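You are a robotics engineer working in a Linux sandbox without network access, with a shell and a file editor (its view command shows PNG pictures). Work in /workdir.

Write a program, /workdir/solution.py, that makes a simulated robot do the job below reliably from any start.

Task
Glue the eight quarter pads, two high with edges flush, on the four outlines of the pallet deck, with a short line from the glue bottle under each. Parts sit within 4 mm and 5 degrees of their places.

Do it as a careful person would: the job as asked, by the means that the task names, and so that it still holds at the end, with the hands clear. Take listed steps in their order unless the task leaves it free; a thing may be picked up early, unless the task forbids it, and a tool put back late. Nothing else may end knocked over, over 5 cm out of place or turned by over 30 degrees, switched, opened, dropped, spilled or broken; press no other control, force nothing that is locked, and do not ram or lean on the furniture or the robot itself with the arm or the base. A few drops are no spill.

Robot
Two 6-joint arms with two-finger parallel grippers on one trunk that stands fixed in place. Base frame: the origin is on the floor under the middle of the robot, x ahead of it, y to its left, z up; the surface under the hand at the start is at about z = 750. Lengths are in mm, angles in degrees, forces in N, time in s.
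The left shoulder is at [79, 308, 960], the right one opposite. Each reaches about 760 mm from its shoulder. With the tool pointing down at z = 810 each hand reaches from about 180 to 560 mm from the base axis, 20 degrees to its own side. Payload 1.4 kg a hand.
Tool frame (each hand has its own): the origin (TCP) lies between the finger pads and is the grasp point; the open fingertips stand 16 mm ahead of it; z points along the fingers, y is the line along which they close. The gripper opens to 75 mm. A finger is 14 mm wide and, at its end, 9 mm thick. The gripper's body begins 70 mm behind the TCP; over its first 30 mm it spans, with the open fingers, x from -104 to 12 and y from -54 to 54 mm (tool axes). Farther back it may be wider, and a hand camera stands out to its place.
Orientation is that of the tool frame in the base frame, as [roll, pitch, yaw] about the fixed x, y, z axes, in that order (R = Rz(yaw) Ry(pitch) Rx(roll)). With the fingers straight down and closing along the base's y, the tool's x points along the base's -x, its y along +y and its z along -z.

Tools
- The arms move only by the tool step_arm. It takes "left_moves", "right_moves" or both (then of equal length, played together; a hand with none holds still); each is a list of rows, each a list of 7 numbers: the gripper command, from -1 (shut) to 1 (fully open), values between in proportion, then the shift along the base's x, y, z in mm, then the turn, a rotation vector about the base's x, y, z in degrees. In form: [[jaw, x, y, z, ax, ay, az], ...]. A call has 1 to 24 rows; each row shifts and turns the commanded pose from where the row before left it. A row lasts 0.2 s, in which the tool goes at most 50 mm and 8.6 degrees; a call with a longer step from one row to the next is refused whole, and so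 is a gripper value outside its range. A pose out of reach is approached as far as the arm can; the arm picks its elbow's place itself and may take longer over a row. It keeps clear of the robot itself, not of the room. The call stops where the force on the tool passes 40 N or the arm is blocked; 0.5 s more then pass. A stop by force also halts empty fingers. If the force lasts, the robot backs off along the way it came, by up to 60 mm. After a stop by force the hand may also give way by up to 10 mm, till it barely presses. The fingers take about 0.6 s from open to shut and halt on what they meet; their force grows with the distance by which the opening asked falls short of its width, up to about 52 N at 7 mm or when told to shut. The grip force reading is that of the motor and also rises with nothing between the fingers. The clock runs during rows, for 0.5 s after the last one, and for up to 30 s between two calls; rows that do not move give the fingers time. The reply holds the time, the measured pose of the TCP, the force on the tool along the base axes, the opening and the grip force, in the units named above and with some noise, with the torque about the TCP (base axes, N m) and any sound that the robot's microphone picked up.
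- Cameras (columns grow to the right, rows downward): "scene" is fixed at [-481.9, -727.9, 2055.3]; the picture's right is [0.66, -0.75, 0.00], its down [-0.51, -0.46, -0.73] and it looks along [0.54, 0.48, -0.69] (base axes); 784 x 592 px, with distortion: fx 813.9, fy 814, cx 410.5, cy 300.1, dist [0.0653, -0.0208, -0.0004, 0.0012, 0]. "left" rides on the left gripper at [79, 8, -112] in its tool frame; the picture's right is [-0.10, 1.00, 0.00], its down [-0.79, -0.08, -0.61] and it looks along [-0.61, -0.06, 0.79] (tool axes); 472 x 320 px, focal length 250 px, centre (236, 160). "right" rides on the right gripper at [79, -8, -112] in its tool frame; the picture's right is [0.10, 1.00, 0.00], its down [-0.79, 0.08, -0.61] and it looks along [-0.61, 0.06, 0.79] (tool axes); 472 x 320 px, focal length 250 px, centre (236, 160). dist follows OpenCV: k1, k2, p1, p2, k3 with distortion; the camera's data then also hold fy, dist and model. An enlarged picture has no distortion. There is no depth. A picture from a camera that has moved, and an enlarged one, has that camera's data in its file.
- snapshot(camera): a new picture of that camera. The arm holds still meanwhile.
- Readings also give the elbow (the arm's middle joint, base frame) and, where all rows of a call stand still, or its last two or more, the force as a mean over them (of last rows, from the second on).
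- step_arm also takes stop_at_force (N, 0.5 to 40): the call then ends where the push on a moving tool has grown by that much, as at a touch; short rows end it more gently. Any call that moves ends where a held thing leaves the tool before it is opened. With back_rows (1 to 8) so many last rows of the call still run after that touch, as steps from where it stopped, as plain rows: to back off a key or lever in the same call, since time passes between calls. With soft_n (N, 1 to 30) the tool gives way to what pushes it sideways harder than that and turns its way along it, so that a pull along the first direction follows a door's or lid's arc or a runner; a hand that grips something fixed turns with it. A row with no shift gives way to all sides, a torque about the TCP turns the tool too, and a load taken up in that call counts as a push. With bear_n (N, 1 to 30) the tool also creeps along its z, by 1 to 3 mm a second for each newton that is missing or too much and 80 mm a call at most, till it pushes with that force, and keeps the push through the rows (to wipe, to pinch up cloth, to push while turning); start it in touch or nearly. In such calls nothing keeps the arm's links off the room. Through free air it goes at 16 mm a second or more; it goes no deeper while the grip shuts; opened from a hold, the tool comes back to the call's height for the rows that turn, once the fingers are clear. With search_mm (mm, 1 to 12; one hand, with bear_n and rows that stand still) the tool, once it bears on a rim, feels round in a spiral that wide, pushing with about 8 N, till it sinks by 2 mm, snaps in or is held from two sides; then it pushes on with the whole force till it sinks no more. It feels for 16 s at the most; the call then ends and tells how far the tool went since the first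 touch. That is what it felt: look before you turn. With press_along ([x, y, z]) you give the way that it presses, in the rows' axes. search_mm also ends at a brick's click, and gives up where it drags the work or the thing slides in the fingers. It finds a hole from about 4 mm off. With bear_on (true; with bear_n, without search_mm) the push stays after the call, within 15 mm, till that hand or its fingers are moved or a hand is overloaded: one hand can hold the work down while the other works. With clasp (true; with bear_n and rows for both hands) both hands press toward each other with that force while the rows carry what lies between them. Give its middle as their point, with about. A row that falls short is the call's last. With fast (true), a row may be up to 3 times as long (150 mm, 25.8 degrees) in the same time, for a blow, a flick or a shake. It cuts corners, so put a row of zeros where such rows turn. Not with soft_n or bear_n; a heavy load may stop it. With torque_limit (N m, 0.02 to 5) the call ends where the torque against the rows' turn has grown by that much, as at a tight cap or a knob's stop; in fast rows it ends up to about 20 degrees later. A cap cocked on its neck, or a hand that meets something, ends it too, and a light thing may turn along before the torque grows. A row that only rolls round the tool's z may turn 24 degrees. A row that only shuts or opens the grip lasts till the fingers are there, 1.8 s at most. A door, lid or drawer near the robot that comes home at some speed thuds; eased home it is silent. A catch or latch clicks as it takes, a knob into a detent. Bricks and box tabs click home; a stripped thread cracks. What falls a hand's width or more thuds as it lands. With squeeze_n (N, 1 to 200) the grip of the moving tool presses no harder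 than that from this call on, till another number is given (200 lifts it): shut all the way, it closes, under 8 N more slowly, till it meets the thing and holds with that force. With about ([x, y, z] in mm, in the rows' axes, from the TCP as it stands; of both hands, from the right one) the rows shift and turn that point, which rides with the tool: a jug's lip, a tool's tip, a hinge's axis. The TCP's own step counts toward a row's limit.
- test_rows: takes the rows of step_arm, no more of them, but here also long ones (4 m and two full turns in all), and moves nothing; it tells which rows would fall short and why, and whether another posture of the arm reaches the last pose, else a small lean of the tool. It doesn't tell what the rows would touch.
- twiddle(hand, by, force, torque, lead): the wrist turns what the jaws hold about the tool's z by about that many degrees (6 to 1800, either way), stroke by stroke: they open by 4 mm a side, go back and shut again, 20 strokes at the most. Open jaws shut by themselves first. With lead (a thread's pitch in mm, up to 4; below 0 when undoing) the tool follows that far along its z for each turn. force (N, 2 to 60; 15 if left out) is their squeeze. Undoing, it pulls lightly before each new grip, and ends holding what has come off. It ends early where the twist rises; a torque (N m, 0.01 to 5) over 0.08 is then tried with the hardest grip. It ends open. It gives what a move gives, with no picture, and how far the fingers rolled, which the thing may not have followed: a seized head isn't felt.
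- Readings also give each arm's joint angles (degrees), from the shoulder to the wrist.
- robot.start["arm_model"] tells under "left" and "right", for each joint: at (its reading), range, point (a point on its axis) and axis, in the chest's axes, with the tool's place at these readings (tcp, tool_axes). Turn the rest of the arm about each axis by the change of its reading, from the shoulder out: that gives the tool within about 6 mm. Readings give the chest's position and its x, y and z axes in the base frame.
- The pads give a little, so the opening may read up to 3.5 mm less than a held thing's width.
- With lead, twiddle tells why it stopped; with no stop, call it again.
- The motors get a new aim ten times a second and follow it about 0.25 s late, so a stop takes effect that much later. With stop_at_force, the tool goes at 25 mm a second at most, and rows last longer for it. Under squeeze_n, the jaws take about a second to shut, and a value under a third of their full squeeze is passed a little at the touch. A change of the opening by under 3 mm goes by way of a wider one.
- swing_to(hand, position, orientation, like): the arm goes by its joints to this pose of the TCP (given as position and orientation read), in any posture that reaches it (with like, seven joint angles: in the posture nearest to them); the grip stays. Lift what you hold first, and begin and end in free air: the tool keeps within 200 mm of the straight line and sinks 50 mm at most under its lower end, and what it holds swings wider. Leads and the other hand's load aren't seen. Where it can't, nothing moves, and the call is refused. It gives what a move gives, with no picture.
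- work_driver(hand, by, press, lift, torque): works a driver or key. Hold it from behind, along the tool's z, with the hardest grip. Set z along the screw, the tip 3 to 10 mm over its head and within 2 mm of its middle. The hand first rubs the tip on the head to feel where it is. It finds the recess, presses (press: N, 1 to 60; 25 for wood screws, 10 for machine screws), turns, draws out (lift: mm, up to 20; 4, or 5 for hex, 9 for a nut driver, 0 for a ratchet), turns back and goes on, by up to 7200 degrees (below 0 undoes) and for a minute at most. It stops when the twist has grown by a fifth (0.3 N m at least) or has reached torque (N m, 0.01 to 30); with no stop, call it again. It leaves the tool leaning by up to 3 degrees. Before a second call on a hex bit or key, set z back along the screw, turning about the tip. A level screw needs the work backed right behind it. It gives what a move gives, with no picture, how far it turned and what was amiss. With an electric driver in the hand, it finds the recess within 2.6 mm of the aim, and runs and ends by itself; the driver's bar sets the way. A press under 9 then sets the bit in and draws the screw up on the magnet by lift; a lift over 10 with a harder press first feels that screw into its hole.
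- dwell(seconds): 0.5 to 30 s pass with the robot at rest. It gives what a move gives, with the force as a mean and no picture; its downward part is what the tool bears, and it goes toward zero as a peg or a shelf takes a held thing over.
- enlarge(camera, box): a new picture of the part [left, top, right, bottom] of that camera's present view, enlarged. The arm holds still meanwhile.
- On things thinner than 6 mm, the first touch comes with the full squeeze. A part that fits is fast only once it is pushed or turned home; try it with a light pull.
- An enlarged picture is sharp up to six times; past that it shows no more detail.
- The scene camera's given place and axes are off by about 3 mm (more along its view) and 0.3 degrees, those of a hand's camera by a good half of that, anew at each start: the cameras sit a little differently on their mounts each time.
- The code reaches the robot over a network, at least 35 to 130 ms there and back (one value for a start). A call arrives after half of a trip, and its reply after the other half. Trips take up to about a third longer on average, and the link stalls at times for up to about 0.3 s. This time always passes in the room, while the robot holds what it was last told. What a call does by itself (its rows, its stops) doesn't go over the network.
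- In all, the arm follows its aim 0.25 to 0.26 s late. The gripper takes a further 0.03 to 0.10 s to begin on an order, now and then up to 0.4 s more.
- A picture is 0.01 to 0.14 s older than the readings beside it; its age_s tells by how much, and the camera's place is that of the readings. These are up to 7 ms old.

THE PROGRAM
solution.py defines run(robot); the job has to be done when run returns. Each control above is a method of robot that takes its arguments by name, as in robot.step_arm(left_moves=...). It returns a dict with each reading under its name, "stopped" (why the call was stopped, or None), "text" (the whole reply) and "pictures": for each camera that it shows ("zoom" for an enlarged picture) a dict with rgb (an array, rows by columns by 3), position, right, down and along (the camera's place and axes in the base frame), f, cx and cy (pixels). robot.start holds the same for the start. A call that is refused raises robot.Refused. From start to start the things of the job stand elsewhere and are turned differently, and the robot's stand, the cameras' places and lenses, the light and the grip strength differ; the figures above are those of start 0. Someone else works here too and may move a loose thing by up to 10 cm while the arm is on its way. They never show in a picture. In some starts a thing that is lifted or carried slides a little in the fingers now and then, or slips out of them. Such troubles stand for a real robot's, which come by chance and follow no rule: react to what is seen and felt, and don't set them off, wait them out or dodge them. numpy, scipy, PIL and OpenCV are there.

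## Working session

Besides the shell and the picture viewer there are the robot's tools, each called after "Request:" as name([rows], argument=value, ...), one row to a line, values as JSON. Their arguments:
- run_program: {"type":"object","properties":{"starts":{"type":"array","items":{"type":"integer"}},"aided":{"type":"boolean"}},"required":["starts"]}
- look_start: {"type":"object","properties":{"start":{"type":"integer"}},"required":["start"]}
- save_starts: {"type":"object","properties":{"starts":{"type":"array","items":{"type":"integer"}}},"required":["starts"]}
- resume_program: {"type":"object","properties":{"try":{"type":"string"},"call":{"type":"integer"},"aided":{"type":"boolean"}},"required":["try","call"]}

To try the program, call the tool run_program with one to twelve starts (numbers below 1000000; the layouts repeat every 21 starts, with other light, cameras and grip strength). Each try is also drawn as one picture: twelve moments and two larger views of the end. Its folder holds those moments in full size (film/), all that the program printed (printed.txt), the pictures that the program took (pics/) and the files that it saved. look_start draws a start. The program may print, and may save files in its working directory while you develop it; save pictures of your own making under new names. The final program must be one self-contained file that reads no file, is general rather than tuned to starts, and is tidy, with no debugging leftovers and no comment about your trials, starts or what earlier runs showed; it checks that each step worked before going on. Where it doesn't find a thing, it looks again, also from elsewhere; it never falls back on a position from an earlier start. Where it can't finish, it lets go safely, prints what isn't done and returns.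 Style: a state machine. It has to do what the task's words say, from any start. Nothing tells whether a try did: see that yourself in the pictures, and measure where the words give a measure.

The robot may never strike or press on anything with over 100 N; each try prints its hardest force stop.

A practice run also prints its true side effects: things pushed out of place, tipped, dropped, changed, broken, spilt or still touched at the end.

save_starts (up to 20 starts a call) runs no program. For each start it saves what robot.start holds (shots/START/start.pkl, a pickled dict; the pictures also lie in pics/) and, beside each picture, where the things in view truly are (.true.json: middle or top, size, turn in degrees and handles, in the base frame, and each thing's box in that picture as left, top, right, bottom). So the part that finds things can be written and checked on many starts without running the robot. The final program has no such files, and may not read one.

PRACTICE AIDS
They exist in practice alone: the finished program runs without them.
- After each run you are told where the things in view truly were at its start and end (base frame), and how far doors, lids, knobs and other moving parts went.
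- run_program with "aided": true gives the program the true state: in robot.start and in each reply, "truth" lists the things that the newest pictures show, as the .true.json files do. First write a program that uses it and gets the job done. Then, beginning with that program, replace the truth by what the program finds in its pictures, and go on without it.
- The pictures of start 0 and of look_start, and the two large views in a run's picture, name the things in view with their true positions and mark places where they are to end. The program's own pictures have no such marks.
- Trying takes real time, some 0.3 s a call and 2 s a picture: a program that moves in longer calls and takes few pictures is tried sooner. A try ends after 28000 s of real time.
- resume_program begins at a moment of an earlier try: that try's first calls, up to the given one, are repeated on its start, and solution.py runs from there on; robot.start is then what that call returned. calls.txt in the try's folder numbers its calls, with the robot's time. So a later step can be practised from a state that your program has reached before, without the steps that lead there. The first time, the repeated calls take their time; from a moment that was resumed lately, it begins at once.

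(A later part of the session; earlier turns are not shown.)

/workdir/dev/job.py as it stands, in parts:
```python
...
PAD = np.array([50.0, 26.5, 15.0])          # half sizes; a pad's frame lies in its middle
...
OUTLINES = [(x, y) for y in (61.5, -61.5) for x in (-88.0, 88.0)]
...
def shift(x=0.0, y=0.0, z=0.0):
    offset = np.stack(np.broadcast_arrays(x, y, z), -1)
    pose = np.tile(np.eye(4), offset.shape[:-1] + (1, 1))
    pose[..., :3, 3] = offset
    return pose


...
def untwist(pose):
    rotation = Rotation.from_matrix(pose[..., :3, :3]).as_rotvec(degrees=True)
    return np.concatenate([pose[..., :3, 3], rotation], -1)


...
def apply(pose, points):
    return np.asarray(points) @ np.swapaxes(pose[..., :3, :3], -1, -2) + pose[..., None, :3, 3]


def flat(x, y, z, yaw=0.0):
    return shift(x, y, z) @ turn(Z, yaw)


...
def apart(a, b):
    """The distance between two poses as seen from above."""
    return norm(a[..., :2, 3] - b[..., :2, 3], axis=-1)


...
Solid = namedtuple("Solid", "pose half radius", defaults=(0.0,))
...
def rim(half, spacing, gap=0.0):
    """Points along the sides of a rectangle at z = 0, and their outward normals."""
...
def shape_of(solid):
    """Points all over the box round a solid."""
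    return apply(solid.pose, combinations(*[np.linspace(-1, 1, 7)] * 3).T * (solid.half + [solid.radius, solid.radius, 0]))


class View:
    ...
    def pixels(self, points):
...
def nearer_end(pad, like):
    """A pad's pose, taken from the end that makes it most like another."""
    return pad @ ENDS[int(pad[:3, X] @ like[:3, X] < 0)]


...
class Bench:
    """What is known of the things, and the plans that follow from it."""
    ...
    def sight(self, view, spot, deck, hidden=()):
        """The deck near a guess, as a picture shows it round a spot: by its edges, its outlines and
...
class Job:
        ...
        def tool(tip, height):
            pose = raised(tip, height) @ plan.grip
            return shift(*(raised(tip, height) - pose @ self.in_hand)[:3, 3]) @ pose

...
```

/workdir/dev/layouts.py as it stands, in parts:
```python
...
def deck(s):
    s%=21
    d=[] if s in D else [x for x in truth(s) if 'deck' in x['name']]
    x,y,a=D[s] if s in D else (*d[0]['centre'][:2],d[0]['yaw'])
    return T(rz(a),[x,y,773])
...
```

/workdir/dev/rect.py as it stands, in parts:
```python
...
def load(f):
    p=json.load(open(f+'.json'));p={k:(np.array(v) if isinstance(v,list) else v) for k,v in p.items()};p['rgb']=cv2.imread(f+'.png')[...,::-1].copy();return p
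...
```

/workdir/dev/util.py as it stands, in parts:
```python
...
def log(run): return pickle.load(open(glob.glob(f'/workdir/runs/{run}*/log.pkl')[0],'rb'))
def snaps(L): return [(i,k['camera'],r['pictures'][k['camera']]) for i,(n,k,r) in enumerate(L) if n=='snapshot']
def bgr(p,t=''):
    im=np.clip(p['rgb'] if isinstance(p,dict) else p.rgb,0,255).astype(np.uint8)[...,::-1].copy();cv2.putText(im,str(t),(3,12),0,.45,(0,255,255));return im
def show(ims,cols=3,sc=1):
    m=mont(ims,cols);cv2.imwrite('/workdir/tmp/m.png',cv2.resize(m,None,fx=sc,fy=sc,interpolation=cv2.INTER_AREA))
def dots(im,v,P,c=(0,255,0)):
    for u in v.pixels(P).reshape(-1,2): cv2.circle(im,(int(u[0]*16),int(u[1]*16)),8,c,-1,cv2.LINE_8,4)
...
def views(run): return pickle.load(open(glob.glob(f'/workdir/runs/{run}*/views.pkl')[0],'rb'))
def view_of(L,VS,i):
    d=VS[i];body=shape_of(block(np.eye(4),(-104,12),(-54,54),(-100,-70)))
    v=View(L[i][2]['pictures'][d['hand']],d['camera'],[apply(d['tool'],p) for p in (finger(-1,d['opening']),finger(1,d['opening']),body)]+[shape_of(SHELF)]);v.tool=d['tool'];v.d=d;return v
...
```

Request:
run_program(starts=[21,24,27,33,38,39,25,31], aided=true)

```text
start 21: the program ran to its end; ended at 959 s after 534 calls; force stops 0; side effects: none; picture: runs/021_start21/film.png
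truly, at the start (base frame, mm): quarter pad middle [353.0, -152.0, 765.0], turned 53.0 degrees; quarter pad middle [382.0, 396.0, 765.0], turned -126.0 degrees; quarter pad middle [452.0, -242.0, 765.0], turned 92.0 degrees; quarter pad middle [637.0, 153.0, 765.0], turned 180.0 degrees; quarter pad middle [550.0, -166.0, 765.0], turned -70.0 degrees; quarter pad middle [515.0, 412.0, 765.0], turned 123.0 degrees; quarter pad middle [694.0, -111.0, 765.0], turned 11.0 degrees; quarter pad middle [634.0, 294.0, 765.0], turned 85.0 degrees; short wall middle [364.0, 655.0, 808.0], turned -90.0 degrees; short wall middle [397.0, 655.0, 808.0], turned -90.0 degrees; white divider middle [430.0, 655.0, 800.0], turned -90.0 degrees; long wall middle [463.0, 655.0, 808.0], turned -90.0 degrees; corner protector middle [495.0, -452.0, 830.0], turned 10.0 degrees; long wall middle [496.0, 655.0, 808.0], turned -90.0 degrees; corner post middle [595.0, 590.0, 821.0], turned 180.0 degrees; pallet deck middle [465.0, 120.0, 765.0], turned -90.0 degrees
truly, at the end (base frame, mm): quarter pad middle [403.0, 30.0, 818.0], turned 91.0 degrees; quarter pad middle [403.0, 209.0, 789.0], turned 90.0 degrees; quarter pad middle [403.0, 31.0, 788.0], turned -90.0 degrees; quarter pad middle [528.0, 28.0, 788.0], turned 91.0 degrees; quarter pad middle [526.0, 210.0, 819.0], turned 90.0 degrees; quarter pad middle [526.0, 208.0, 788.0], turned -89.0 degrees; quarter pad middle [642.0, -154.0, 765.0], turned 14.0 degrees; quarter pad middle [402.0, 209.0, 820.0], turned -90.0 degrees; short wall middle [364.0, 655.0, 808.0], turned -90.0 degrees; short wall middle [397.0, 655.0, 808.0], turned -90.0 degrees; white divider middle [430.0, 655.0, 800.0], turned -90.0 degrees; long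 wall middle [463.0, 655.0, 808.0], turned -90.0 degrees; corner protector middle [495.0, -452.0, 830.0], turned 10.0 degrees; long wall middle [496.0, 655.0, 808.0], turned -90.0 degrees
Not done: 1 of the eight pads aren't glued on.
cpu 40 time 959

start 24: the program ran to its end; ended at 858 s after 497 calls; force stops 0; side effects: none; picture: runs/021_start24/film.png
truly, at the start (base frame, mm): quarter pad middle [351.0, -212.0, 765.0], turned -87.0 degrees; quarter pad middle [382.0, 452.0, 765.0], turned 118.0 degrees; quarter pad middle [442.0, -180.0, 765.0], turned 107.0 degrees; quarter pad middle [541.0, -122.0, 765.0], turned -88.0 degrees; quarter pad middle [507.0, 480.0, 765.0], turned 81.0 degrees; quarter pad middle [704.0, -144.0, 765.0], turned 78.0 degrees; quarter pad middle [667.0, 486.0, 765.0], turned 31.0 degrees; short wall middle [364.0, 655.0, 808.0], turned -90.0 degrees; short wall middle [397.0, 655.0, 808.0], turned -90.0 degrees; white divider middle [430.0, 655.0, 800.0], turned -90.0 degrees; long wall middle [463.0, 655.0, 808.0], turned -90.0 degrees; long wall middle [496.0, 655.0, 808.0], turned -90.0 degrees; corner post middle [595.0, 590.0, 821.0], turned 180.0 degrees; pallet deck middle [465.0, 120.0, 765.0], turned -90.0 degrees; corner protector middle [495.0, -452.0, 830.0], turned 10.0 degrees; corner post middle [595.0, 650.0, 821.0], turned 90.0 degrees
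truly, at the end (base frame, mm): quarter pad middle [404.0, 32.0, 819.0], turned -89.0 degrees; quarter pad middle [404.0, 208.0, 789.0], turned 91.0 degrees; quarter pad middle [403.0, 31.0, 788.0], turned 91.0 degrees; quarter pad middle [405.0, 206.0, 819.0], turned -89.0 degrees; quarter pad middle [526.0, 32.0, 788.0], turned -90.0 degrees; quarter pad middle [526.0, 207.0, 818.0], turned -89.0 degrees; quarter pad middle [526.0, 29.0, 819.0], turned -89.0 degrees; quarter pad middle [528.0, 206.0, 788.0], turned -90.0 degrees; short wall middle [364.0, 655.0, 808.0], turned -90.0 degrees; short wall middle [397.0, 655.0, 808.0], turned -90.0 degrees; corner protector middle [495.0, -452.0, 830.0], turned 10.0 degrees; white divider middle [430.0, 655.0, 800.0], turned -90.0 degrees; long wall middle [463.0, 655.0, 808.0], turned -90.0 degrees; long wall middle [496.0, 655.0, 808.0], turned -90.0 degrees
All eight pads are glued on.
cpu 37 time 858

start 27: the program ran to its end; ended at 1163 s after 723 calls; force stops 0; side effects: none; picture: runs/021_start27/film.png
truly, at the start (base frame, mm): quarter pad middle [283.0, -62.0, 765.0], turned -94.0 degrees; quarter pad middle [312.0, 444.0, 765.0], turned -119.0 degrees; quarter pad middle [438.0, -122.0, 765.0], turned -61.0 degrees; quarter pad middle [414.0, 444.0, 765.0], turned -90.0 degrees; quarter pad middle [649.0, -170.0, 765.0], turned 66.0 degrees; quarter pad middle [498.0, 528.0, 765.0], turned -80.0 degrees; quarter pad middle [686.0, -8.0, 765.0], turned -103.0 degrees; quarter pad middle [599.0, 462.0, 765.0], turned -89.0 degrees; corner protector middle [445.0, -402.0, 830.0], turned 10.0 degrees; short wall middle [314.0, 705.0, 808.0], turned -90.0 degrees; short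 wall middle [347.0, 705.0, 808.0], turned -90.0 degrees; white divider middle [380.0, 705.0, 800.0], turned -90.0 degrees; long wall middle [413.0, 705.0, 808.0], turned -90.0 degrees; long wall middle [446.0, 705.0, 808.0], turned -90.0 degrees; corner post middle [545.0, 640.0, 821.0], turned 180.0 degrees; pallet deck middle [415.0, 170.0, 765.0], turned -90.0 degrees
truly, at the end (base frame, mm): quarter pad middle [477.0, 85.0, 788.0], turned -90.0 degrees; quarter pad middle [354.0, 259.0, 788.0], turned 90.0 degrees; quarter pad middle [354.0, 83.0, 789.0], turned 91.0 degrees; quarter pad middle [354.0, 259.0, 818.0], turned 90.0 degrees; quarter pad middle [478.0, 86.0, 819.0], turned 91.0 degrees; quarter pad middle [478.0, 260.0, 788.0], turned 91.0 degrees; quarter pad middle [354.0, 81.0, 819.0], turned -90.0 degrees; quarter pad middle [479.0, 258.0, 819.0], turned -90.0 degrees; short wall middle [314.0, 705.0, 808.0], turned -90.0 degrees; corner protector middle [445.0, -402.0, 830.0], turned 10.0 degrees; short wall middle [347.0, 705.0, 808.0], turned -90.0 degrees; white divider middle [380.0, 705.0, 800.0], turned -90.0 degrees; long wall middle [413.0, 705.0, 808.0], turned -90.0 degrees; long wall middle [446.0, 705.0, 808.0], turned -90.0 degrees; skew-cut single-ply offcut middle [572.0, -592.0, 925.0], turned 51.0 degrees; corner post middle [545.0, 640.0, 821.0], turned 180.0 degrees
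lay: the deck isn't where it was
lay: the deck isn't where it was
lay: the deck isn't where it was
lay: the deck isn't where it was
lay: the pad doesn't come down on its place
lay: the pad doesn't come down on its place
All eight pads are glued on.
cpu 48 time 1163

start 33: the program ran to its end; ended at 1054 s after 621 calls; force stops 0; side effects: none; picture: runs/021_start33/film.png
truly, at the start (base frame, mm): quarter pad middle [402.0, -309.0, 765.0], turned 160.0 degrees; quarter pad middle [433.0, 403.0, 765.0], turned -75.0 degrees; quarter pad middle [389.0, -188.0, 765.0], turned 88.0 degrees; quarter pad middle [548.0, 300.0, 765.0], turned -40.0 degrees; quarter pad middle [577.0, -231.0, 765.0], turned -134.0 degrees; quarter pad middle [668.0, 345.0, 765.0], turned 107.0 degrees; quarter pad middle [759.0, -145.0, 765.0], turned -148.0 degrees; quarter pad middle [666.0, 95.0, 765.0], turned -73.0 degrees; short wall middle [364.0, 605.0, 808.0], turned -90.0 degrees; short wall middle [397.0, 605.0, 808.0], turned -90.0 degrees; white divider middle [430.0, 605.0, 800.0], turned -90.0 degrees; long wall middle [463.0, 605.0, 808.0], turned -90.0 degrees; long wall middle [496.0, 605.0, 808.0], turned -90.0 degrees; corner post middle [595.0, 540.0, 821.0], turned 180.0 degrees; corner protector middle [495.0, -502.0, 830.0], turned 10.0 degrees; corner post middle [595.0, 600.0, 821.0], turned 90.0 degrees
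truly, at the end (base frame, mm): quarter pad middle [405.0, -16.0, 818.0], turned -89.0 degrees; quarter pad middle [405.0, 158.0, 788.0], turned -90.0 degrees; quarter pad middle [405.0, -18.0, 788.0], turned 90.0 degrees; quarter pad middle [528.0, 158.0, 788.0], turned -89.0 degrees; quarter pad middle [529.0, -23.0, 790.0], turned -88.0 degrees; quarter pad middle [405.0, 158.0, 819.0], turned -90.0 degrees; quarter pad middle [529.0, -15.0, 819.0], turned -89.0 degrees; quarter pad middle [528.0, 158.0, 820.0], turned 90.0 degrees; short wall middle [364.0, 605.0, 808.0], turned -90.0 degrees; short wall middle [397.0, 605.0, 808.0], turned -90.0 degrees; white divider middle [430.0, 605.0, 800.0], turned -90.0 degrees; corner protector middle [495.0, -502.0, 830.0], turned 10.0 degrees; long wall middle [463.0, 605.0, 808.0], turned -90.0 degrees; long wall middle [496.0, 605.0, 808.0], turned -90.0 degrees
lay: the pad doesn't come down on its place
lay: the pad doesn't come down on its place
All eight pads are glued on.
cpu 44 time 1054

start 38: the program ran to its end; ended at 612 s after 339 calls; force stops 0; side effects: none; picture: runs/021_start38/film.png
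truly, at the start (base frame, mm): quarter pad middle [481.0, -167.0, 765.0], turned 11.0 degrees; quarter pad middle [351.0, 396.0, 765.0], turned 174.0 degrees; quarter pad middle [729.0, 87.0, 765.0], turned 25.0 degrees; quarter pad middle [362.0, 524.0, 765.0], turned -128.0 degrees; quarter pad middle [342.0, -93.0, 765.0], turned 26.0 degrees; quarter pad middle [587.0, 322.0, 765.0], turned -74.0 degrees; quarter pad middle [595.0, -189.0, 765.0], turned 88.0 degrees; quarter pad middle [530.0, 495.0, 765.0], turned -170.0 degrees; corner protector middle [445.0, -402.0, 830.0], turned 10.0 degrees; short wall middle [314.0, 705.0, 808.0], turned -90.0 degrees; short wall middle [347.0, 705.0, 808.0], turned -90.0 degrees; white divider middle [380.0, 705.0, 800.0], turned -90.0 degrees; long wall middle [413.0, 705.0, 808.0], turned -90.0 degrees; long wall middle [446.0, 705.0, 808.0], turned -90.0 degrees; corner post middle [545.0, 640.0, 821.0], turned 180.0 degrees; pallet deck middle [415.0, 170.0, 765.0], turned -90.0 degrees
truly, at the end (base frame, mm): quarter pad middle [476.0, 259.0, 818.0], turned -90.0 degrees; quarter pad middle [735.0, 72.0, 765.0], turned 37.0 degrees; quarter pad middle [477.0, 81.0, 788.0], turned 90.0 degrees; quarter pad middle [478.0, 260.0, 788.0], turned -90.0 degrees; quarter pad middle [354.0, 81.0, 819.0], turned 90.0 degrees; short wall middle [314.0, 705.0, 808.0], turned -90.0 degrees; short wall middle [347.0, 705.0, 808.0], turned -90.0 degrees; corner protector middle [445.0, -402.0, 830.0], turned 10.0 degrees; white divider middle [380.0, 705.0, 800.0], turned -90.0 degrees; long wall middle [413.0, 705.0, 808.0], turned -90.0 degrees; long wall middle [446.0, 705.0, 808.0], turned -90.0 degrees; skew-cut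 single-ply offcut middle [572.0, -592.0, 925.0], turned 51.0 degrees; corner post middle [545.0, 640.0, 821.0], turned 180.0 degrees
Not done: 1 of the eight pads aren't glued on.
cpu 28 time 612

start 39: the program ran to its end; ended at 870 s after 494 calls; force stops 0; side effects: none; picture: runs/021_start39/film.png
truly, at the start (base frame, mm): quarter pad middle [312.0, -137.0, 765.0], turned -106.0 degrees; quarter pad middle [321.0, 442.0, 765.0], turned -88.0 degrees; quarter pad middle [426.0, -181.0, 765.0], turned -88.0 degrees; quarter pad middle [410.0, 347.0, 765.0], turned -80.0 degrees; quarter pad middle [504.0, -161.0, 765.0], turned -85.0 degrees; quarter pad middle [654.0, 143.0, 765.0], turned 121.0 degrees; quarter pad middle [724.0, -8.0, 765.0], turned -96.0 degrees; quarter pad middle [524.0, 458.0, 765.0], turned 9.0 degrees; short wall middle [314.0, 655.0, 808.0], turned -90.0 degrees; short wall middle [347.0, 655.0, 808.0], turned -90.0 degrees; white divider middle [380.0, 655.0, 800.0], turned -90.0 degrees; long wall middle [413.0, 655.0, 808.0], turned -90.0 degrees; long wall middle [446.0, 655.0, 808.0], turned -90.0 degrees; corner post middle [545.0, 590.0, 821.0], turned 180.0 degrees; corner post middle [545.0, 650.0, 821.0], turned 90.0 degrees; foam-tipped glue bottle middle [595.0, 30.0, 839.0], turned -90.0 degrees
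truly, at the end (base frame, mm): quarter pad middle [351.0, 31.0, 788.0], turned -89.0 degrees; quarter pad middle [353.0, 209.0, 819.0], turned 90.0 degrees; quarter pad middle [351.0, 31.0, 819.0], turned -90.0 degrees; quarter pad middle [352.0, 208.0, 789.0], turned -90.0 degrees; quarter pad middle [475.0, 33.0, 788.0], turned -90.0 degrees; quarter pad middle [474.0, 208.0, 819.0], turned -90.0 degrees; quarter pad middle [475.0, 33.0, 819.0], turned -90.0 degrees; quarter pad middle [474.0, 208.0, 788.0], turned -90.0 degrees; short wall middle [314.0, 655.0, 808.0], turned -90.0 degrees; short wall middle [347.0, 655.0, 808.0], turned -90.0 degrees; corner protector middle [445.0, -452.0, 830.0], turned 10.0 degrees; white divider middle [380.0, 655.0, 800.0], turned -90.0 degrees; long wall middle [413.0, 655.0, 808.0], turned -90.0 degrees; long wall middle [446.0, 655.0, 808.0], turned -90.0 degrees; skew-cut single-ply offcut middle [572.0, -642.0, 925.0], turned 51.0 degrees
All eight pads are glued on.
cpu 39 time 870

start 25: the program ran to its end; ended at 121 s after 38 calls; force stops 0; side effects: none; picture: runs/021_start25/film.png
truly, at the start (base frame, mm): quarter pad middle [646.0, 306.0, 765.0], turned 137.0 degrees; quarter pad middle [23.0, 619.0, 765.0], turned -43.0 degrees; quarter pad middle [547.0, 155.0, 765.0], turned -82.0 degrees; quarter pad middle [88.0, 496.0, 765.0], turned -90.0 degrees; quarter pad middle [434.0, 128.0, 765.0], turned -52.0 degrees; quarter pad middle [215.0, 758.0, 765.0], turned 5.0 degrees; quarter pad middle [640.0, 438.0, 765.0], turned -29.0 degrees; quarter pad middle [478.0, 603.0, 765.0], turned 97.0 degrees; pallet deck middle [315.0, 414.0, 765.0], turned -45.0 degrees; corner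 post middle [74.0, 837.0, 821.0], turned -135.0 degrees; foam-tipped glue bottle middle [506.0, 477.0, 839.0], turned -45.0 degrees; long wall middle [-65.0, 791.0, 808.0], turned -45.0 degrees; short wall middle [-112.0, 744.0, 808.0], turned -45.0 degrees; white divider middle [-88.0, 767.0, 800.0], turned -45.0 degrees; long wall middle [-42.0, 814.0, 808.0], turned -45.0 degrees; short wall middle [-135.0, 721.0, 808.0], turned -45.0 degrees
truly, at the end (base frame, mm): quarter pad middle [646.0, 306.0, 765.0], turned 137.0 degrees; quarter pad middle [23.0, 619.0, 765.0], turned -43.0 degrees; quarter pad middle [547.0, 155.0, 765.0], turned -82.0 degrees; quarter pad middle [88.0, 496.0, 765.0], turned -90.0 degrees; quarter pad middle [434.0, 128.0, 765.0], turned -52.0 degrees; quarter pad middle [215.0, 758.0, 765.0], turned 5.0 degrees; quarter pad middle [640.0, 438.0, 765.0], turned -29.0 degrees; quarter pad middle [478.0, 603.0, 765.0], turned 97.0 degrees; pallet deck middle [315.0, 414.0, 765.0], turned -45.0 degrees; foam-tipped glue bottle middle [506.0, 477.0, 839.0], turned -45.0 degrees; corner post middle [74.0, 837.0, 821.0], turned -135.0 degrees; long wall middle [-65.0, 791.0, 808.0], turned -45.0 degrees; long wall middle [-42.0, 814.0, 808.0], turned -45.0 degrees; short wall middle [-112.0, 744.0, 808.0], turned -45.0 degrees; white divider middle [-88.0, 767.0, 800.0], turned -45.0 degrees; short wall middle [-135.0, 721.0, 808.0], turned -45.0 degrees
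The pallet deck is nowhere to be seen.
Not done: 8 of the eight pads aren't glued on.
cpu 5 time 121

start 31: the program ran to its end; ended at 1395 s after 837 calls; force stops 0; side effects: none; picture: runs/021_start31/film.png
truly, at the start (base frame, mm): quarter pad middle [394.0, -283.0, 765.0], turned -179.0 degrees; quarter pad middle [382.0, 416.0, 765.0], turned 89.0 degrees; quarter pad middle [482.0, -171.0, 765.0], turned -178.0 degrees; quarter pad middle [475.0, 370.0, 765.0], turned -101.0 degrees; quarter pad middle [552.0, -271.0, 765.0], turned 1.0 degrees; quarter pad middle [656.0, 320.0, 765.0], turned -102.0 degrees; quarter pad middle [648.0, -140.0, 765.0], turned 175.0 degrees; quarter pad middle [673.0, 116.0, 765.0], turned -145.0 degrees; short wall middle [364.0, 605.0, 808.0], turned -90.0 degrees; short wall middle [397.0, 605.0, 808.0], turned -90.0 degrees; white divider middle [430.0, 605.0, 800.0], turned -90.0 degrees; long wall middle [463.0, 605.0, 808.0], turned -90.0 degrees; long wall middle [496.0, 605.0, 808.0], turned -90.0 degrees; corner protector middle [495.0, -502.0, 830.0], turned 10.0 degrees; corner post middle [595.0, 540.0, 821.0], turned 180.0 degrees; corner post middle [595.0, 600.0, 821.0], turned 90.0 degrees
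truly, at the end (base frame, mm): quarter pad middle [405.0, -18.0, 789.0], turned -90.0 degrees; quarter pad middle [526.0, 159.0, 788.0], turned -90.0 degrees; quarter pad middle [403.0, -17.0, 820.0], turned -89.0 degrees; quarter pad middle [403.0, 157.0, 818.0], turned 90.0 degrees; quarter pad middle [403.0, 157.0, 788.0], turned 90.0 degrees; quarter pad middle [526.0, 159.0, 819.0], turned -90.0 degrees; quarter pad middle [527.0, -19.0, 788.0], turned -90.0 degrees; quarter pad middle [527.0, -16.0, 818.0], turned 90.0 degrees; short wall middle [364.0, 605.0, 808.0], turned -90.0 degrees; short wall middle [397.0, 605.0, 808.0], turned -90.0 degrees; white divider middle [430.0, 605.0, 800.0], turned -90.0 degrees; long wall middle [463.0, 605.0, 808.0], turned -90.0 degrees; corner protector middle [495.0, -502.0, 830.0], turned 10.0 degrees; long wall middle [496.0, 605.0, 808.0], turned -90.0 degrees
lay: the pad doesn't come down on its place
take_bottle: the right arm was stopped: stopped in row 11 (right hand): the held thing left the tool; the commanded pose is now the measured one
take_bottle: the right arm was stopped: stopped in row 11 (right hand): the held thing left the tool; the commanded pose is now the measured one
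take_bottle: can't make out the bottle in the fingers
return_bottle: can't make out the bottle in the fingers
return_bottle: can't make out the bottle in the fingers
All eight pads are glued on.
cpu 41 time 1395
```

```bash
cd /workdir/dev; cat > t6.py <<'E'
# per lay: measured error vs truth (aided runs)
from util import *
import re
def truths(L,name):
    return [(i,[x for x in r['truth'] if name in x['name']]) for i,(n,k,r) in enumerate(L) if n in('snapshot',) and 'truth' in r]
for run in sys.argv[1:]:
    L=log(run);tr=open(glob.glob(f'/workdir/runs/{run}*/trace.txt')[0]).read().split('\n')
    dk=[(i,t[0]) for i,t in truths(L,'deck') if t];P=truths(L,'quarter')
    D0=flat(*dk[0][1]['centre'][:2],773,dk[0][1]['yaw'])
    print(run,'deck',sorted({(*t['centre'][:2],t['yaw']) for i,t in dk}))
    for n,l in enumerate(tr):
        if '== pick' in l: pk=l.split('== pick')[1];tries=0
        if ' sight ' in l and '[' in l.split('err')[1]: tries+=1;er=l.split('err')[1];sg=l.split('sight')[1].split('err')[0]
        if ' laid ' in l:
            i=int(l.split('#')[1].split()[0]);k=int(l.split('laid')[1].split()[0]);m=np.array(l.split('[')[1].strip('] ').split(),float)
            d=[t for j,t in dk if j<=i][-1];D=flat(*d['centre'][:2],773,d['yaw']);S=D@shift(*OUTLINES[k])
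            c=[x for j,t in P if i-1<=j<=i+60 for x in t if norm(np.array(x['centre'][:2])-S[:2,3])<15 and abs(x['centre'][2]-773-m[2])<6]
            if not c: print('  ?',l);continue
            x=c[0];e=untwist(inv(S)@nearer_end(flat(*x['centre'],x['yaw']),S))
            print(f'  #{i} spot{k} L{int(m[2]>30)} meas {m[[0,1,5]].round(1)} true {e[[0,1,5]].round(1)} z{x["centre"][2]:.0f} t{x["tilt"]:.0f} diff {(e-m)[[0,1]].round(1)} n{tries}',re.sub(r'\[.*?\]','',pk).split('->')[0], 'fit',*sg.split()[-2:])
E
python t6.py 021_start21 021_start24 021_start27 021_start33 021_start38 021_start39 021_start31
```

```text
021_start21 deck [(464.0, 121.0, -90.0), (465.0, 120.0, -90.0), (465.0, 121.0, -90.0)]
  #144 spot0 L0 meas [ 0.2 -0.   0.3] true [1.  0.5 1. ] z788 t1 diff [0.8 0.5] n5  left  t-0 b-0 r0 y-0  fit 70 70
  #180 spot2 L0 meas [-0.1 -0.4  0.3] true [ 0.  -0.5 -0. ] z789 t1 diff [ 0.1 -0.1] n5  left  t-0 b-0 r0 y-0  fit 101 112
  #252 spot3 L0 meas [ 1.5 -0.2  0.1] true [ 2.  -0.5  0. ] z788 t0 diff [ 0.5 -0.3] n5  right  t10 b-0 r0 y-0  fit 97 99
  #305 spot1 L0 meas [ 0.2 -1.4  0. ] true [5.  0.5 1. ] z788 t0 diff [4.8 1.9] n3  left  t28 b24 r0 y-0  fit 39 43
  #431 spot2 L1 meas [ 0.2 -1.  -0. ] true [ 0.  -1.5  0. ] z820 t1 diff [-0.2 -0.5] n3  left  t-0 b-0 r0 y-0  fit 85 103
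  #464 spot3 L1 meas [-0.  -1.1 -0.1] true [ 3.  -0.5  1. ] z818 t0 diff [3.  0.6] n3  right  t20 b-0 r0 y-0  fit 53 59
  #532 spot0 L1 meas [-1.2 -0.2 -0.1] true [-1.  -0.5 -0. ] z819 t0 diff [ 0.2 -0.3] n3  left  t-0 b-0 r0 y-0  fit 34 34
021_start24 deck [(465.0, 120.0, -90.0), (465.0, 121.0, -90.0), (466.0, 120.0, -90.0), (466.0, 121.0, -90.0)]
  #120 spot0 L0 meas [0.3 1.2 0. ] true [2.  0.5 0. ] z788 t0 diff [ 1.7 -0.7] n3  left  t35 b24 r0 y-0  fit 116 134
  #143 spot3 L0 meas [0.7 1.  0.2] true [1.  0.5 1. ] z788 t0 diff [ 0.3 -0.5] n3  right  t10 b-0 r0 y-0  fit 112 125
  #216 spot1 L0 meas [-0.9 -0.3 -0.1] true [-1.  -0.5  0. ] z788 t1 diff [-0.1 -0.2] n5  right  t35 b12 r0 y-0  fit 66 69
  #250 spot2 L0 meas [-0.3  1.2  0.6] true [0.  0.5 1. ] z789 t1 diff [ 0.3 -0.7] n5  left  t-0 b-0 r0 y-0  fit 65 69
  #380 spot0 L1 meas [-0.7 -0.2  0.5] true [ 1.  -0.5  1. ] z818 t0 diff [ 1.7 -0.3] n5  left  t20 b12 r0 y-0  fit 85 92
  #414 spot1 L1 meas [0.2 1.  0.2] true [ 3.  -0.5  1. ] z819 t1 diff [ 2.8 -1.4] n5  left  t28 b-0 r0 y-0  fit 28 31
  #437 spot2 L1 meas [0.7 1.1 0.4] true [2.  1.5 1. ] z819 t1 diff [1.3 0.4] n3  left  t20 b-0 r0 y-0  fit 43 47
  #495 spot3 L1 meas [-0.5  1.6  0.2] true [0.  0.5 1. ] z819 t0 diff [ 0.5 -1.1] n5  right  t10 b-0 r0 y-0  fit 30 45
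021_start27 deck [(414.0, 168.0, -90.0), (415.0, 168.0, -90.0), (415.0, 169.0, -90.0), (415.0, 170.0, -90.0), (415.0, 171.0, -90.0), (416.0, 169.0, -90.0), (416.0, 171.0, -90.0)]
  #150 spot0 L0 meas [-0.5  1.7  0.6] true [-1.   1.5  1. ] z788 t0 diff [-0.5 -0.2] n5  left  t-10 b-0 r0 y-0  fit 56 56
  ?  485.1 #294 laid 3 [-0.81  0.01 15.    0.    0.    0.56]
  #469 spot1 L0 meas [-1.2  0.4 -0.1] true [-2.   0.5  0. ] z788 t1 diff [-0.8  0.1] n3  left  t10 b-0 r0 y-0  fit 28 29
  #492 spot2 L0 meas [-0.2  0.6  0.2] true [ 0.   0.5 -0. ] z788 t0 diff [ 0.2 -0.1] n3  left  t-0 b-0 r0 y-0  fit 53 55
  #626 spot0 L1 meas [ 0.6  2.3 -0.1] true [1.  2.5 0. ] z819 t1 diff [0.4 0.2] n5  left  t-0 b-0 r0 y-0  fit 31 33
  #649 spot1 L1 meas [-1.8  0.9 -0.4] true [-2.   1.5  1. ] z819 t1 diff [-0.2  0.6] n3  left  t10 b-0 r0 y-0  fit 31 31
  #677 spot2 L1 meas [0.2 0.2 0. ] true [ 0.   0.5 -0. ] z818 t0 diff [-0.2  0.3] n5  left  t-0 b-0 r0 y-0  fit 58 59
  #721 spot3 L1 meas [-0.2 -0.3  0.1] true [2.  0.5 0. ] z819 t1 diff [2.2 0.8] n7  right  t28 b-0 r0 y-0  fit 42 52
021_start33 deck [(464.0, 69.0, -90.0), (465.0, 69.0, -90.0), (465.0, 70.0, -90.0)]
  #189 spot0 L0 meas [-0.9  0.8  0.3] true [-1.   0.5  1. ] z788 t1 diff [-0.1 -0.3] n5  left  t20 b-0 r0 y-0  fit 187 200
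  #222 spot1 L0 meas [-0.7  0.5  0.3] true [4.  2.5 2. ] z790 t2 diff [4.7 2. ] n4  right  t35 b-0 r0 y-0  fit 137 153
  #248 spot2 L0 meas [-0.5  1.4 -0.2] true [-1.   1.5  0. ] z788 t1 diff [-0.5  0.1] n3  left  t-0 b-0 r0 y-0  fit 77 84
  #293 spot3 L0 meas [-1.1  0.4 -0.3] true [-1.   0.5 -0. ] z788 t0 diff [0.1 0. ] n3  right  t-0 b-0 r0 y-0  fit 37 51
  #487 spot1 L1 meas [-1.3  1.6  0.2] true [-4.   1.5  1. ] z819 t2 diff [-2.7 -0.1] n5  right  t-20 b-0 r0 y-0  fit 30 30
  #517 spot2 L1 meas [-0.7  1.5 -0. ] true [-1.   0.5  0. ] z819 t1 diff [-0.3 -1. ] n3  left  t-0 b-0 r0 y-0  fit 58 66
  #549 spot3 L1 meas [-0.9  1.  -0.2] true [-2.   0.5  1. ] z818 t0 diff [-1.1 -0.6] n3  right  t10 b-0 r0 y-0  fit 51 56
  #619 spot0 L1 meas [0.3 1.1 0.1] true [ 0.   1.5 -0. ] z820 t0 diff [-0.3  0.4] n5  left  t-10 b-0 r0 y-0  fit 29 30
021_start38 deck [(415.0, 170.0, -90.0), (415.0, 171.0, -90.0), (416.0, 170.0, -90.0), (416.0, 171.0, -90.0)]
  #129 spot0 L0 meas [-1.2  0.  -0.2] true [-2.   0.5  0. ] z788 t0 diff [-0.8  0.5] n3  left  t-20 b-0 r0 y-0  fit 63 63
  #150 spot1 L0 meas [ 0.6 -0.7 -0.1] true [ 1.  -0.5 -0. ] z788 t0 diff [0.4 0.2] n3  left  t20 b12 r0 y-0  fit 72 75
  #172 spot2 L0 meas [0.2 0.6 0.3] true [0.  0.5 1. ] z789 t1 diff [-0.2 -0.1] n3  left  t-0 b-0 r0 y-0  fit 48 50
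  #195 spot3 L0 meas [ 1.  -0.1 -0.1] true [ 1.  -0.5 -0. ] z788 t0 diff [ 0.  -0.4] n3  right  t10 b12 r0 y-0  fit 67 67
  #290 spot0 L1 meas [-0.1 -1.  -0.2] true [ 0.  -1.5  0. ] z818 t0 diff [ 0.1 -0.5] n3  left  t-0 b-0 r0 y-0  fit 38 39
  #313 spot2 L1 meas [0.7 0.8 0.4] true [1.  0.5 1. ] z819 t0 diff [ 0.3 -0.3] n3  left  t-0 b-0 r0 y-0  fit 47 48
  #337 spot3 L1 meas [ 1.1 -0.8 -0.1] true [ 2.  -0.5 -0. ] z819 t1 diff [0.9 0.3] n3  left  t20 b-0 r0 y-0  fit 33 33
021_start39 deck [(414.0, 119.0, -90.0), (414.0, 120.0, -90.0), (415.0, 119.0, -90.0), (415.0, 120.0, -90.0), (416.0, 119.0, -90.0), (416.0, 120.0, -90.0)]
  #153 spot0 L0 meas [-0.5 -1.4  0.2] true [-1.  -1.5  0. ] z788 t1 diff [-0.5 -0.1] n5  left  t20 b-0 r0 y-0  fit 186 203
  #188 spot1 L0 meas [-1.  -1.1 -0.2] true [-2.  -1.5  0. ] z788 t0 diff [-1.  -0.4] n5  right  t20 b12 r0 y-0  fit 142 143
  #217 spot2 L0 meas [-0.7 -0.2  0. ] true [-1.  -1.5  0. ] z789 t1 diff [-0.3 -1.3] n5  left  t-0 b-0 r0 y-0  fit 60 62
  #237 spot3 L0 meas [ 0.4 -1.3  0.2] true [ 1.  -2.5  1. ] z788 t0 diff [ 0.6 -1.2] n3  right  t-0 b-0 r0 y-0  fit 58 61
  #353 spot0 L1 meas [-0.6 -1.9  0.2] true [ 0.  -1.5  0. ] z819 t1 diff [0.6 0.4] n3  left  t-0 b-0 r0 y-0  fit 63 65
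  #386 spot2 L1 meas [-1.4  0.2 -0.1] true [-2.   0.5 -0. ] z819 t0 diff [-0.6  0.4] n5  left  t-0 b12 r0 y-0  fit 61 65
  #427 spot3 L1 meas [ 0.5 -1.8 -0.2] true [ 0.  -1.5  0. ] z819 t1 diff [-0.5  0.3] n7  right  t10 b-0 r0 y-0  fit 53 55
  #492 spot1 L1 meas [-1.7 -1.  -0. ] true [-2.  -0.5  0. ] z819 t1 diff [-0.3  0.5] n3  right  t28 b-0 r0 y-0  fit 31 31
021_start31 deck [(465.0, 69.0, -90.0), (465.0, 70.0, -90.0), (465.0, 71.0, -90.0), (466.0, 69.0, -90.0), (466.0, 70.0, -90.0), (466.0, 71.0, -90.0)]
  #132 spot0 L0 meas [-0.8 -0.8  0.2] true [-1.  -0.5  0. ] z788 t0 diff [-0.2  0.3] n3  left  t-10 b-0 r0 y-0  fit 75 75
  #238 spot1 L0 meas [ 0.5  0.4 -0.5] true [0.  1.5 0. ] z788 t1 diff [-0.5  1.1] n5  right  t35 b12 r0 y-0  fit 133 140
  #299 spot2 L0 meas [ 0.4 -0.9 -0. ] true [ 0.  -0.5 -0. ] z788 t0 diff [-0.4  0.4] n3  right  t35 b-0 r0 y-0  fit 34 34
  #572 spot3 L0 meas [-0.9  0.9 -0.1] true [-1.   0.5  0. ] z789 t1 diff [-0.1 -0.4] n5  right  t-0 b-0 r0 y-0  fit 52 55
  #729 spot0 L1 meas [-1.6 -1.3  0.3] true [-1.  -0.5  0. ] z819 t0 diff [0.6 0.8] n4  left  t-0 b-0 r0 y-0  fit 51 52
  #753 spot1 L1 meas [-1.2 -0.5 -0.3] true [-2.   0.5 -0. ] z818 t1 diff [-0.8  1. ] n3  left  t35 b12 r0 y-0  fit 39 42
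  #790 spot3 L1 meas [-1.6 -0.9  0.2] true [-2.  -1.5  1. ] z820 t1 diff [-0.4 -0.6] n7  right  t10 b-0 r0 y-0  fit 50 50
  #835 spot2 L1 meas [ 0.2 -1.4 -0.2] true [ 0.  -0.5 -0. ] z818 t0 diff [-0.2  0.9] n3  left  t-0 b-0 r0 y-0  fit 62 63
```

```bash
cd /workdir/dev; cat > t7.py <<'E'
from util import *
run=sys.argv[1];a,b=map(int,sys.argv[2:4]);L=log(run);VS=views(run)
tr=open(glob.glob(f'/workdir/runs/{run}*/trace.txt')[0]).read().split('\n')
ims=[]
for i in range(a,b+1):
    n,k,r=L[i]
    if n=='snapshot':
        d=VS[i];P=[x for x in r['truth'] if 'quarter' in x['name']]
        if d['in_hand'] is not None: last=d['tool']@d['in_hand']
        elif 'last' not in dir(): last=d['tool']
        x=min(P,key=lambda x:norm(np.array(x['centre'])-last[:3,3])) if P else None
        print(i,'true',x and (x['centre'],x['yaw'],x['tilt']),'est',untwist(last).round(1)[:3],round(d['opening'],1))
        v=view_of(L,VS,i);im=bgr(v,i)
        if d['in_hand'] is not None and d['holding']=='pad': dots(im,v,apply(last@shift(z=15),rim(PAD,6)[0]))
        ims.append(im)
    for l in tr:
        if f'#{i} ' in l: print('   ',l[:170])
show(ims[-9:],3)
E
python t7.py 021_start21 272 306; python t7.py 021_start21 440 465 | grep -v hand | tail -9;  python t7.py 021_start24 388 415 | tail -14; python t7.py 021_start33 195 223 | tail -16
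```

```text
275 true ([637.0, 153.0, 765.0], 180.0, 0) est [597.3  59.1 903.4] 74.7
     485.1 #275 == inspect_glue left
277 true ([637.0, 153.0, 765.0], 180.0, 0) est [597.3  59.1 903.4] 74.7
     487.1 #277   sight [-0.6 -0.3  0.8  0.2 -0.2 -0.1] 182 183 err 
     487.1 #277   glue 54 520
     487.1 #277 == pick left [636. 164.] t28 b24 r0 y-0 -> 1 37
279 true ([637.0, 153.0, 765.0], 180.0, 0) est [597.3  59.1 903.4] 67.4
283 true ([637.0, 153.0, 765.0], 180.0, 0) est [597.3  59.1 903.4] 67.4
     499.3 #286   hand [-0.55 -1.08 -2.16  0.33 -0.09  0.15] 52.2 (10, 72)
     501.1 #287 == gauge_pad left
288 true ([640.0, 154.0, 820.0], 180.0, 1) est [638.1 163.4 819.8] 52.2
     501.1 #288   hand [-0.13  1.26 -2.15  0.39 10.36  0.28] 52.2 (21, 43)
     501.1 #288 == lay left
290 true ([528.0, 29.0, 843.0], 91.0, 7) est [531.1  38.8 839.7] 52.2
     506.1 #290   SLID 2.0
     507.3 #291 == gauge_pad left
293 true ([633.0, 153.0, 814.0], -180.0, 4) est [629.7 163.6 811.9] 52.2
     512.1 #293   hand [ 1.08 -1.29 -1.72  0.51  5.8   0.67] 52.2 (38, 40)
     512.1 #293 == lay left
295 true ([530.0, 27.0, 841.0], 91.0, 2) est [530.4  37.8 838.3] 52.2
     517.2 #295   sight [-0.2 -0.7 -0.1  0.  -0.2 -0.2] 92 99 err [ 1.86  1.92 50.37  0.44 -0.13  0.14]
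297 true ([529.0, 28.0, 799.0], 90.0, 3) est [529.5  37.8 796.9] 52.2
     519.3 #297   sight [ 0.1 -1.   0.  -0.  -0.3 -0.2] 51 59 err [ 1.54  1.31  8.87  1.17 -0.21 -0.42]
301 true ([527.0, 28.0, 790.0], 91.0, 2) est [527.9  40.1 787.2] 52.2
     523.2 #301   sight [-0.9  0.1 -0.8  0.1 -0.5 -0.2] 39 43 err [ 0.21 -1.37 -0.01 -0.01  0.2   0.04]
305 true ([527.0, 28.0, 788.0], 91.0, 0) est [527.9  40.1 787.2] 68.3
     533.8 #305   sight [-0.4 -0.5 -0.   0.  -0.4 -0.1] 63 83 err 
     533.8 #305 laid 1 [ 0.21 -1.37 15.    0.    0.    0.04]
     533.8 #305 == pick left [631. 304.] t15 b-0 r-15 y0 -> [487. 377.] 60
     799.0 #452   sight [ 0.7 -0.1  1.3 -0.  -0.1 -0. ] 46 49 err [-3.09  2.61 44.01 -0.05 -0.08  0.14]
454 true ([404.0, 29.0, 828.0], 90.0, 3) est [406.6  35.9 828.6] 51.9
     800.8 #454   sight [ 0.9 -0.1  2.1 -0.2 -0.1  0.3] 63 70 err [-0.61 -0.23  8.48 -0.51 -0.19 -0.53]
460 true ([403.0, 30.0, 821.0], 91.0, 3) est [406.   35.9 820.8] 51.9
     806.6 #460   sight [ 1.5  0.6  1.5 -0.4 -0.2  0.3] 53 59 err [ 0.04  1.11  1.27 -0.22 -0.39 -0.06]
464 true ([403.0, 30.0, 818.0], 91.0, 0) est [406.   35.9 820.8] 68.1
     817.3 #464   sight [ 4.4  0.2  2.7 -0.2  0.2  0. ] 65 70 err 
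     817.3 #464 laid 3 [-0.04 -1.11 45.    0.    0.   -0.06]
     817.3 #464 == pick left [ 559. -157.] t36 b42 r15 y-0 -> [437. 376.] 156
391 true ([529.0, 29.0, 877.0], -90.0, 2) est [518.1  28.9 876.8] 52.1
     677.5 #391   sight [-0.2  0.7 -0.7  0.   0.   0.1] 29 32 err [ 1.01  2.43 59.51  1.52 -0.65  0.06]
393 true ([529.0, 29.0, 827.0], -90.0, 2) est [518.2  28.3 827.8] 52.1
     679.9 #393   sight [-0.3  0.8 -0.2 -0.  -0.1  0.2] 39 44 err [ 1.89  2.45 10.01  1.48 -0.52 -0.16]
400 true ([529.0, 30.0, 819.0], -89.0, 1) est [517.4  28.8 819.5] 52.1
     686.8 #400   sight [ 0.3  0.4 -1.  -0.  -0.2  0.3] 36 40 err [ 0.84  2.09  2.41  0.81  0.19 -0.15]
403 true ([527.0, 30.0, 822.0], -89.0, 1) est [516.3  29.3 823.1] 52.1
     690.0 #403   sight [-0.3  1.  -0.4 -0.  -0.2  0.2] 40 45 err [ 0.96  0.28  5.5   0.58 -0.07  0.21]
410 true ([527.0, 30.0, 819.0], -89.0, 1) est [516.3  29.5 819.9] 52.1
     696.9 #410   sight [ 0.4  0.3 -0.6 -0.  -0.2  0.3] 28 31 err [0.2  0.95 2.46 0.59 0.22 0.15]
414 true ([526.0, 30.0, 819.0], -89.0, 1) est [516.3  29.5 819.9] 68.3
     707.6 #414   sight [ 1.2 -0.8  0.  -0.1 -0.3  0.3] 29 34 err 
     707.6 #414 laid 1 [ 0.2   0.95 45.    0.    0.    0.15]
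     707.6 #414 == pick left [579. 341.] t20 b-0 r0 y-0 -> 2 13
205 true ([532.0, -23.0, 800.0], -90.0, 2) est [533.4 -23.1 797.5] 52.3
     353.7 #205   SLID 2.0
     355.5 #206 == gauge_pad right
208 true ([580.0, -234.0, 821.0], -134.0, 0) est [ 583.7 -234.8  819. ] 52.3
     358.1 #208   hand [ 0.79  1.33  6.95  0.82 -0.36  1.01] 52.3 (37, 39)
     358.1 #208 == lay right
210 true ([528.0, -22.0, 836.0], -89.0, 2) est [531.1 -23.6 833.1] 52.3
     360.8 #210   sight [ 0.7 -0.6 -0.6  0.1  0.1  0.2] 145 145 err [ 0.87 -0.61 45.71  0.58  0.31 -0.29]
212 true ([529.0, -20.0, 796.0], -88.0, 1) est [533.3 -22.  793.4] 52.3
     362.9 #212   sight [ 1.9 -0.3  0.3  0.2  0.4  0.3] 143 160 err [ 3.72 -2.4   5.09 -0.63 -0.14  0.33]
218 true ([528.0, -23.0, 790.0], -88.0, 2) est [531.9 -25.7 787.4] 52.3
     368.8 #218   sight [ 2.6  0.2  0.2  0.   0.5 -0.1] 137 153 err [ 0.68 -0.46 -0.81 -0.32  1.    0.28]
222 true ([528.0, -23.0, 790.0], -88.0, 2) est [531.9 -25.7 787.4] 68.1
     379.5 #222   sight [ 3.1 -0.3 -0.3  0.1  0.5 -0.1] 185 197 err 
     379.5 #222 laid 1 [-0.68  0.46 15.    0.    0.    0.28]
     379.5 #222 == pick left [421. 313.] t-0 b-0 r0 y-0 -> 2 1
```

View /workdir/tmp/m.png

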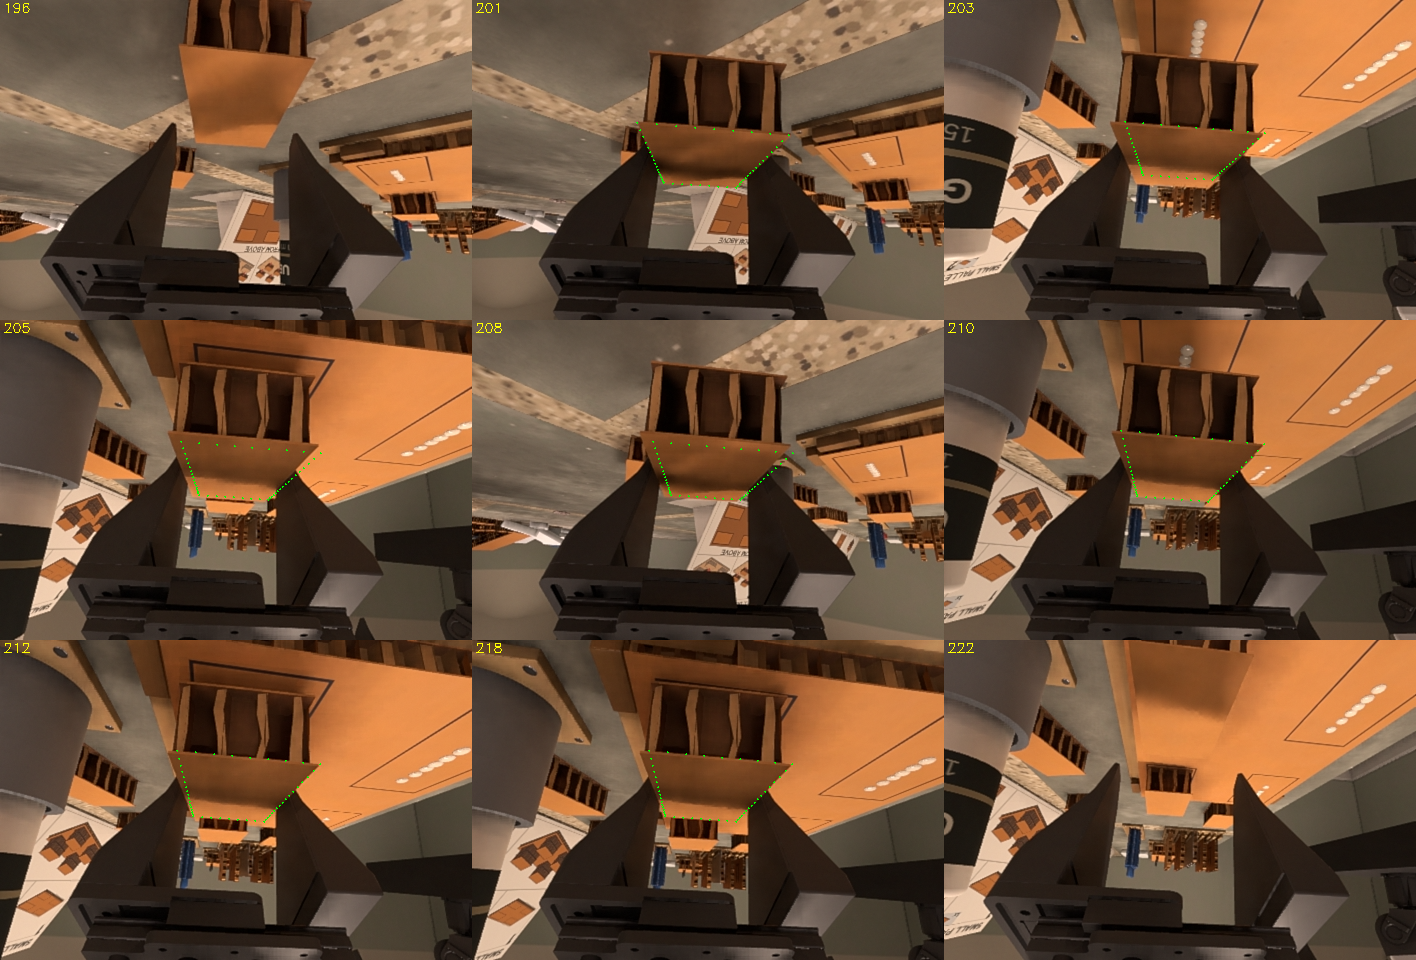

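```bash
cd /workdir/dev; cat > t8.py <<'E'
from util import *
class RB: start=pickle.load(open('../shots/0/start.pkl','rb'))
def bench_of(v):
    b=Bench(v.d['deck'],[]);b.bottle=v.d['bottle']
    for s,p in zip(b.spots,v.d['pads']): s.pads=p
    return b
if __name__=='__main__':
  ims=[]
  for a in sys.argv[1:]:
    run,i=a.split(':');i=int(i);L=log(run);VS=views(run);v=view_of(L,VS,i);b=bench_of(v)
    pad=v.tool@v.d['in_hand'] if v.d['in_hand'] is not None else None
    spot=min(b.spots,key=lambda s:apart(b.deck@s.place,v.tool))
    seen=[];m0=job.measure
    def m(view,pose,e,r):
        if r==2: seen.append(apply(pose,e.points))
        return m0(view,pose,e,r)
    job.measure=m
    d=b.sight(v,spot,b.deck,[shape_of(Solid(pad,PAD+1))] if pad is not None else []);job.measure=m0
    im=cv2.resize(bgr(v,a),None,fx=1.5,fy=1.5,interpolation=cv2.INTER_CUBIC)
    def dd(P,c):
        for u in v.pixels(P).reshape(-1,2): cv2.circle(im,tuple(((u+.5)*1.5*16-8).astype(int).tolist()),14,c,-1,cv2.LINE_AA,4)
    for P in seen[len(seen)//2:]: dd(P,(255,255,0))
    if pad is not None: dd(apply(pad@shift(z=15),rim(PAD,6)[0]),(0,255,0));dd(apply(pad@shift(z=-15),rim(PAD,6)[0][:9]),(0,0,255))
    ims.append(im)
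  show(ims,2)
E
python t8.py 021_start21:452 021_start21:460 021_start24:391 021_start24:410 021_start27:717 021_start24:116
```

```text
(no output)
```

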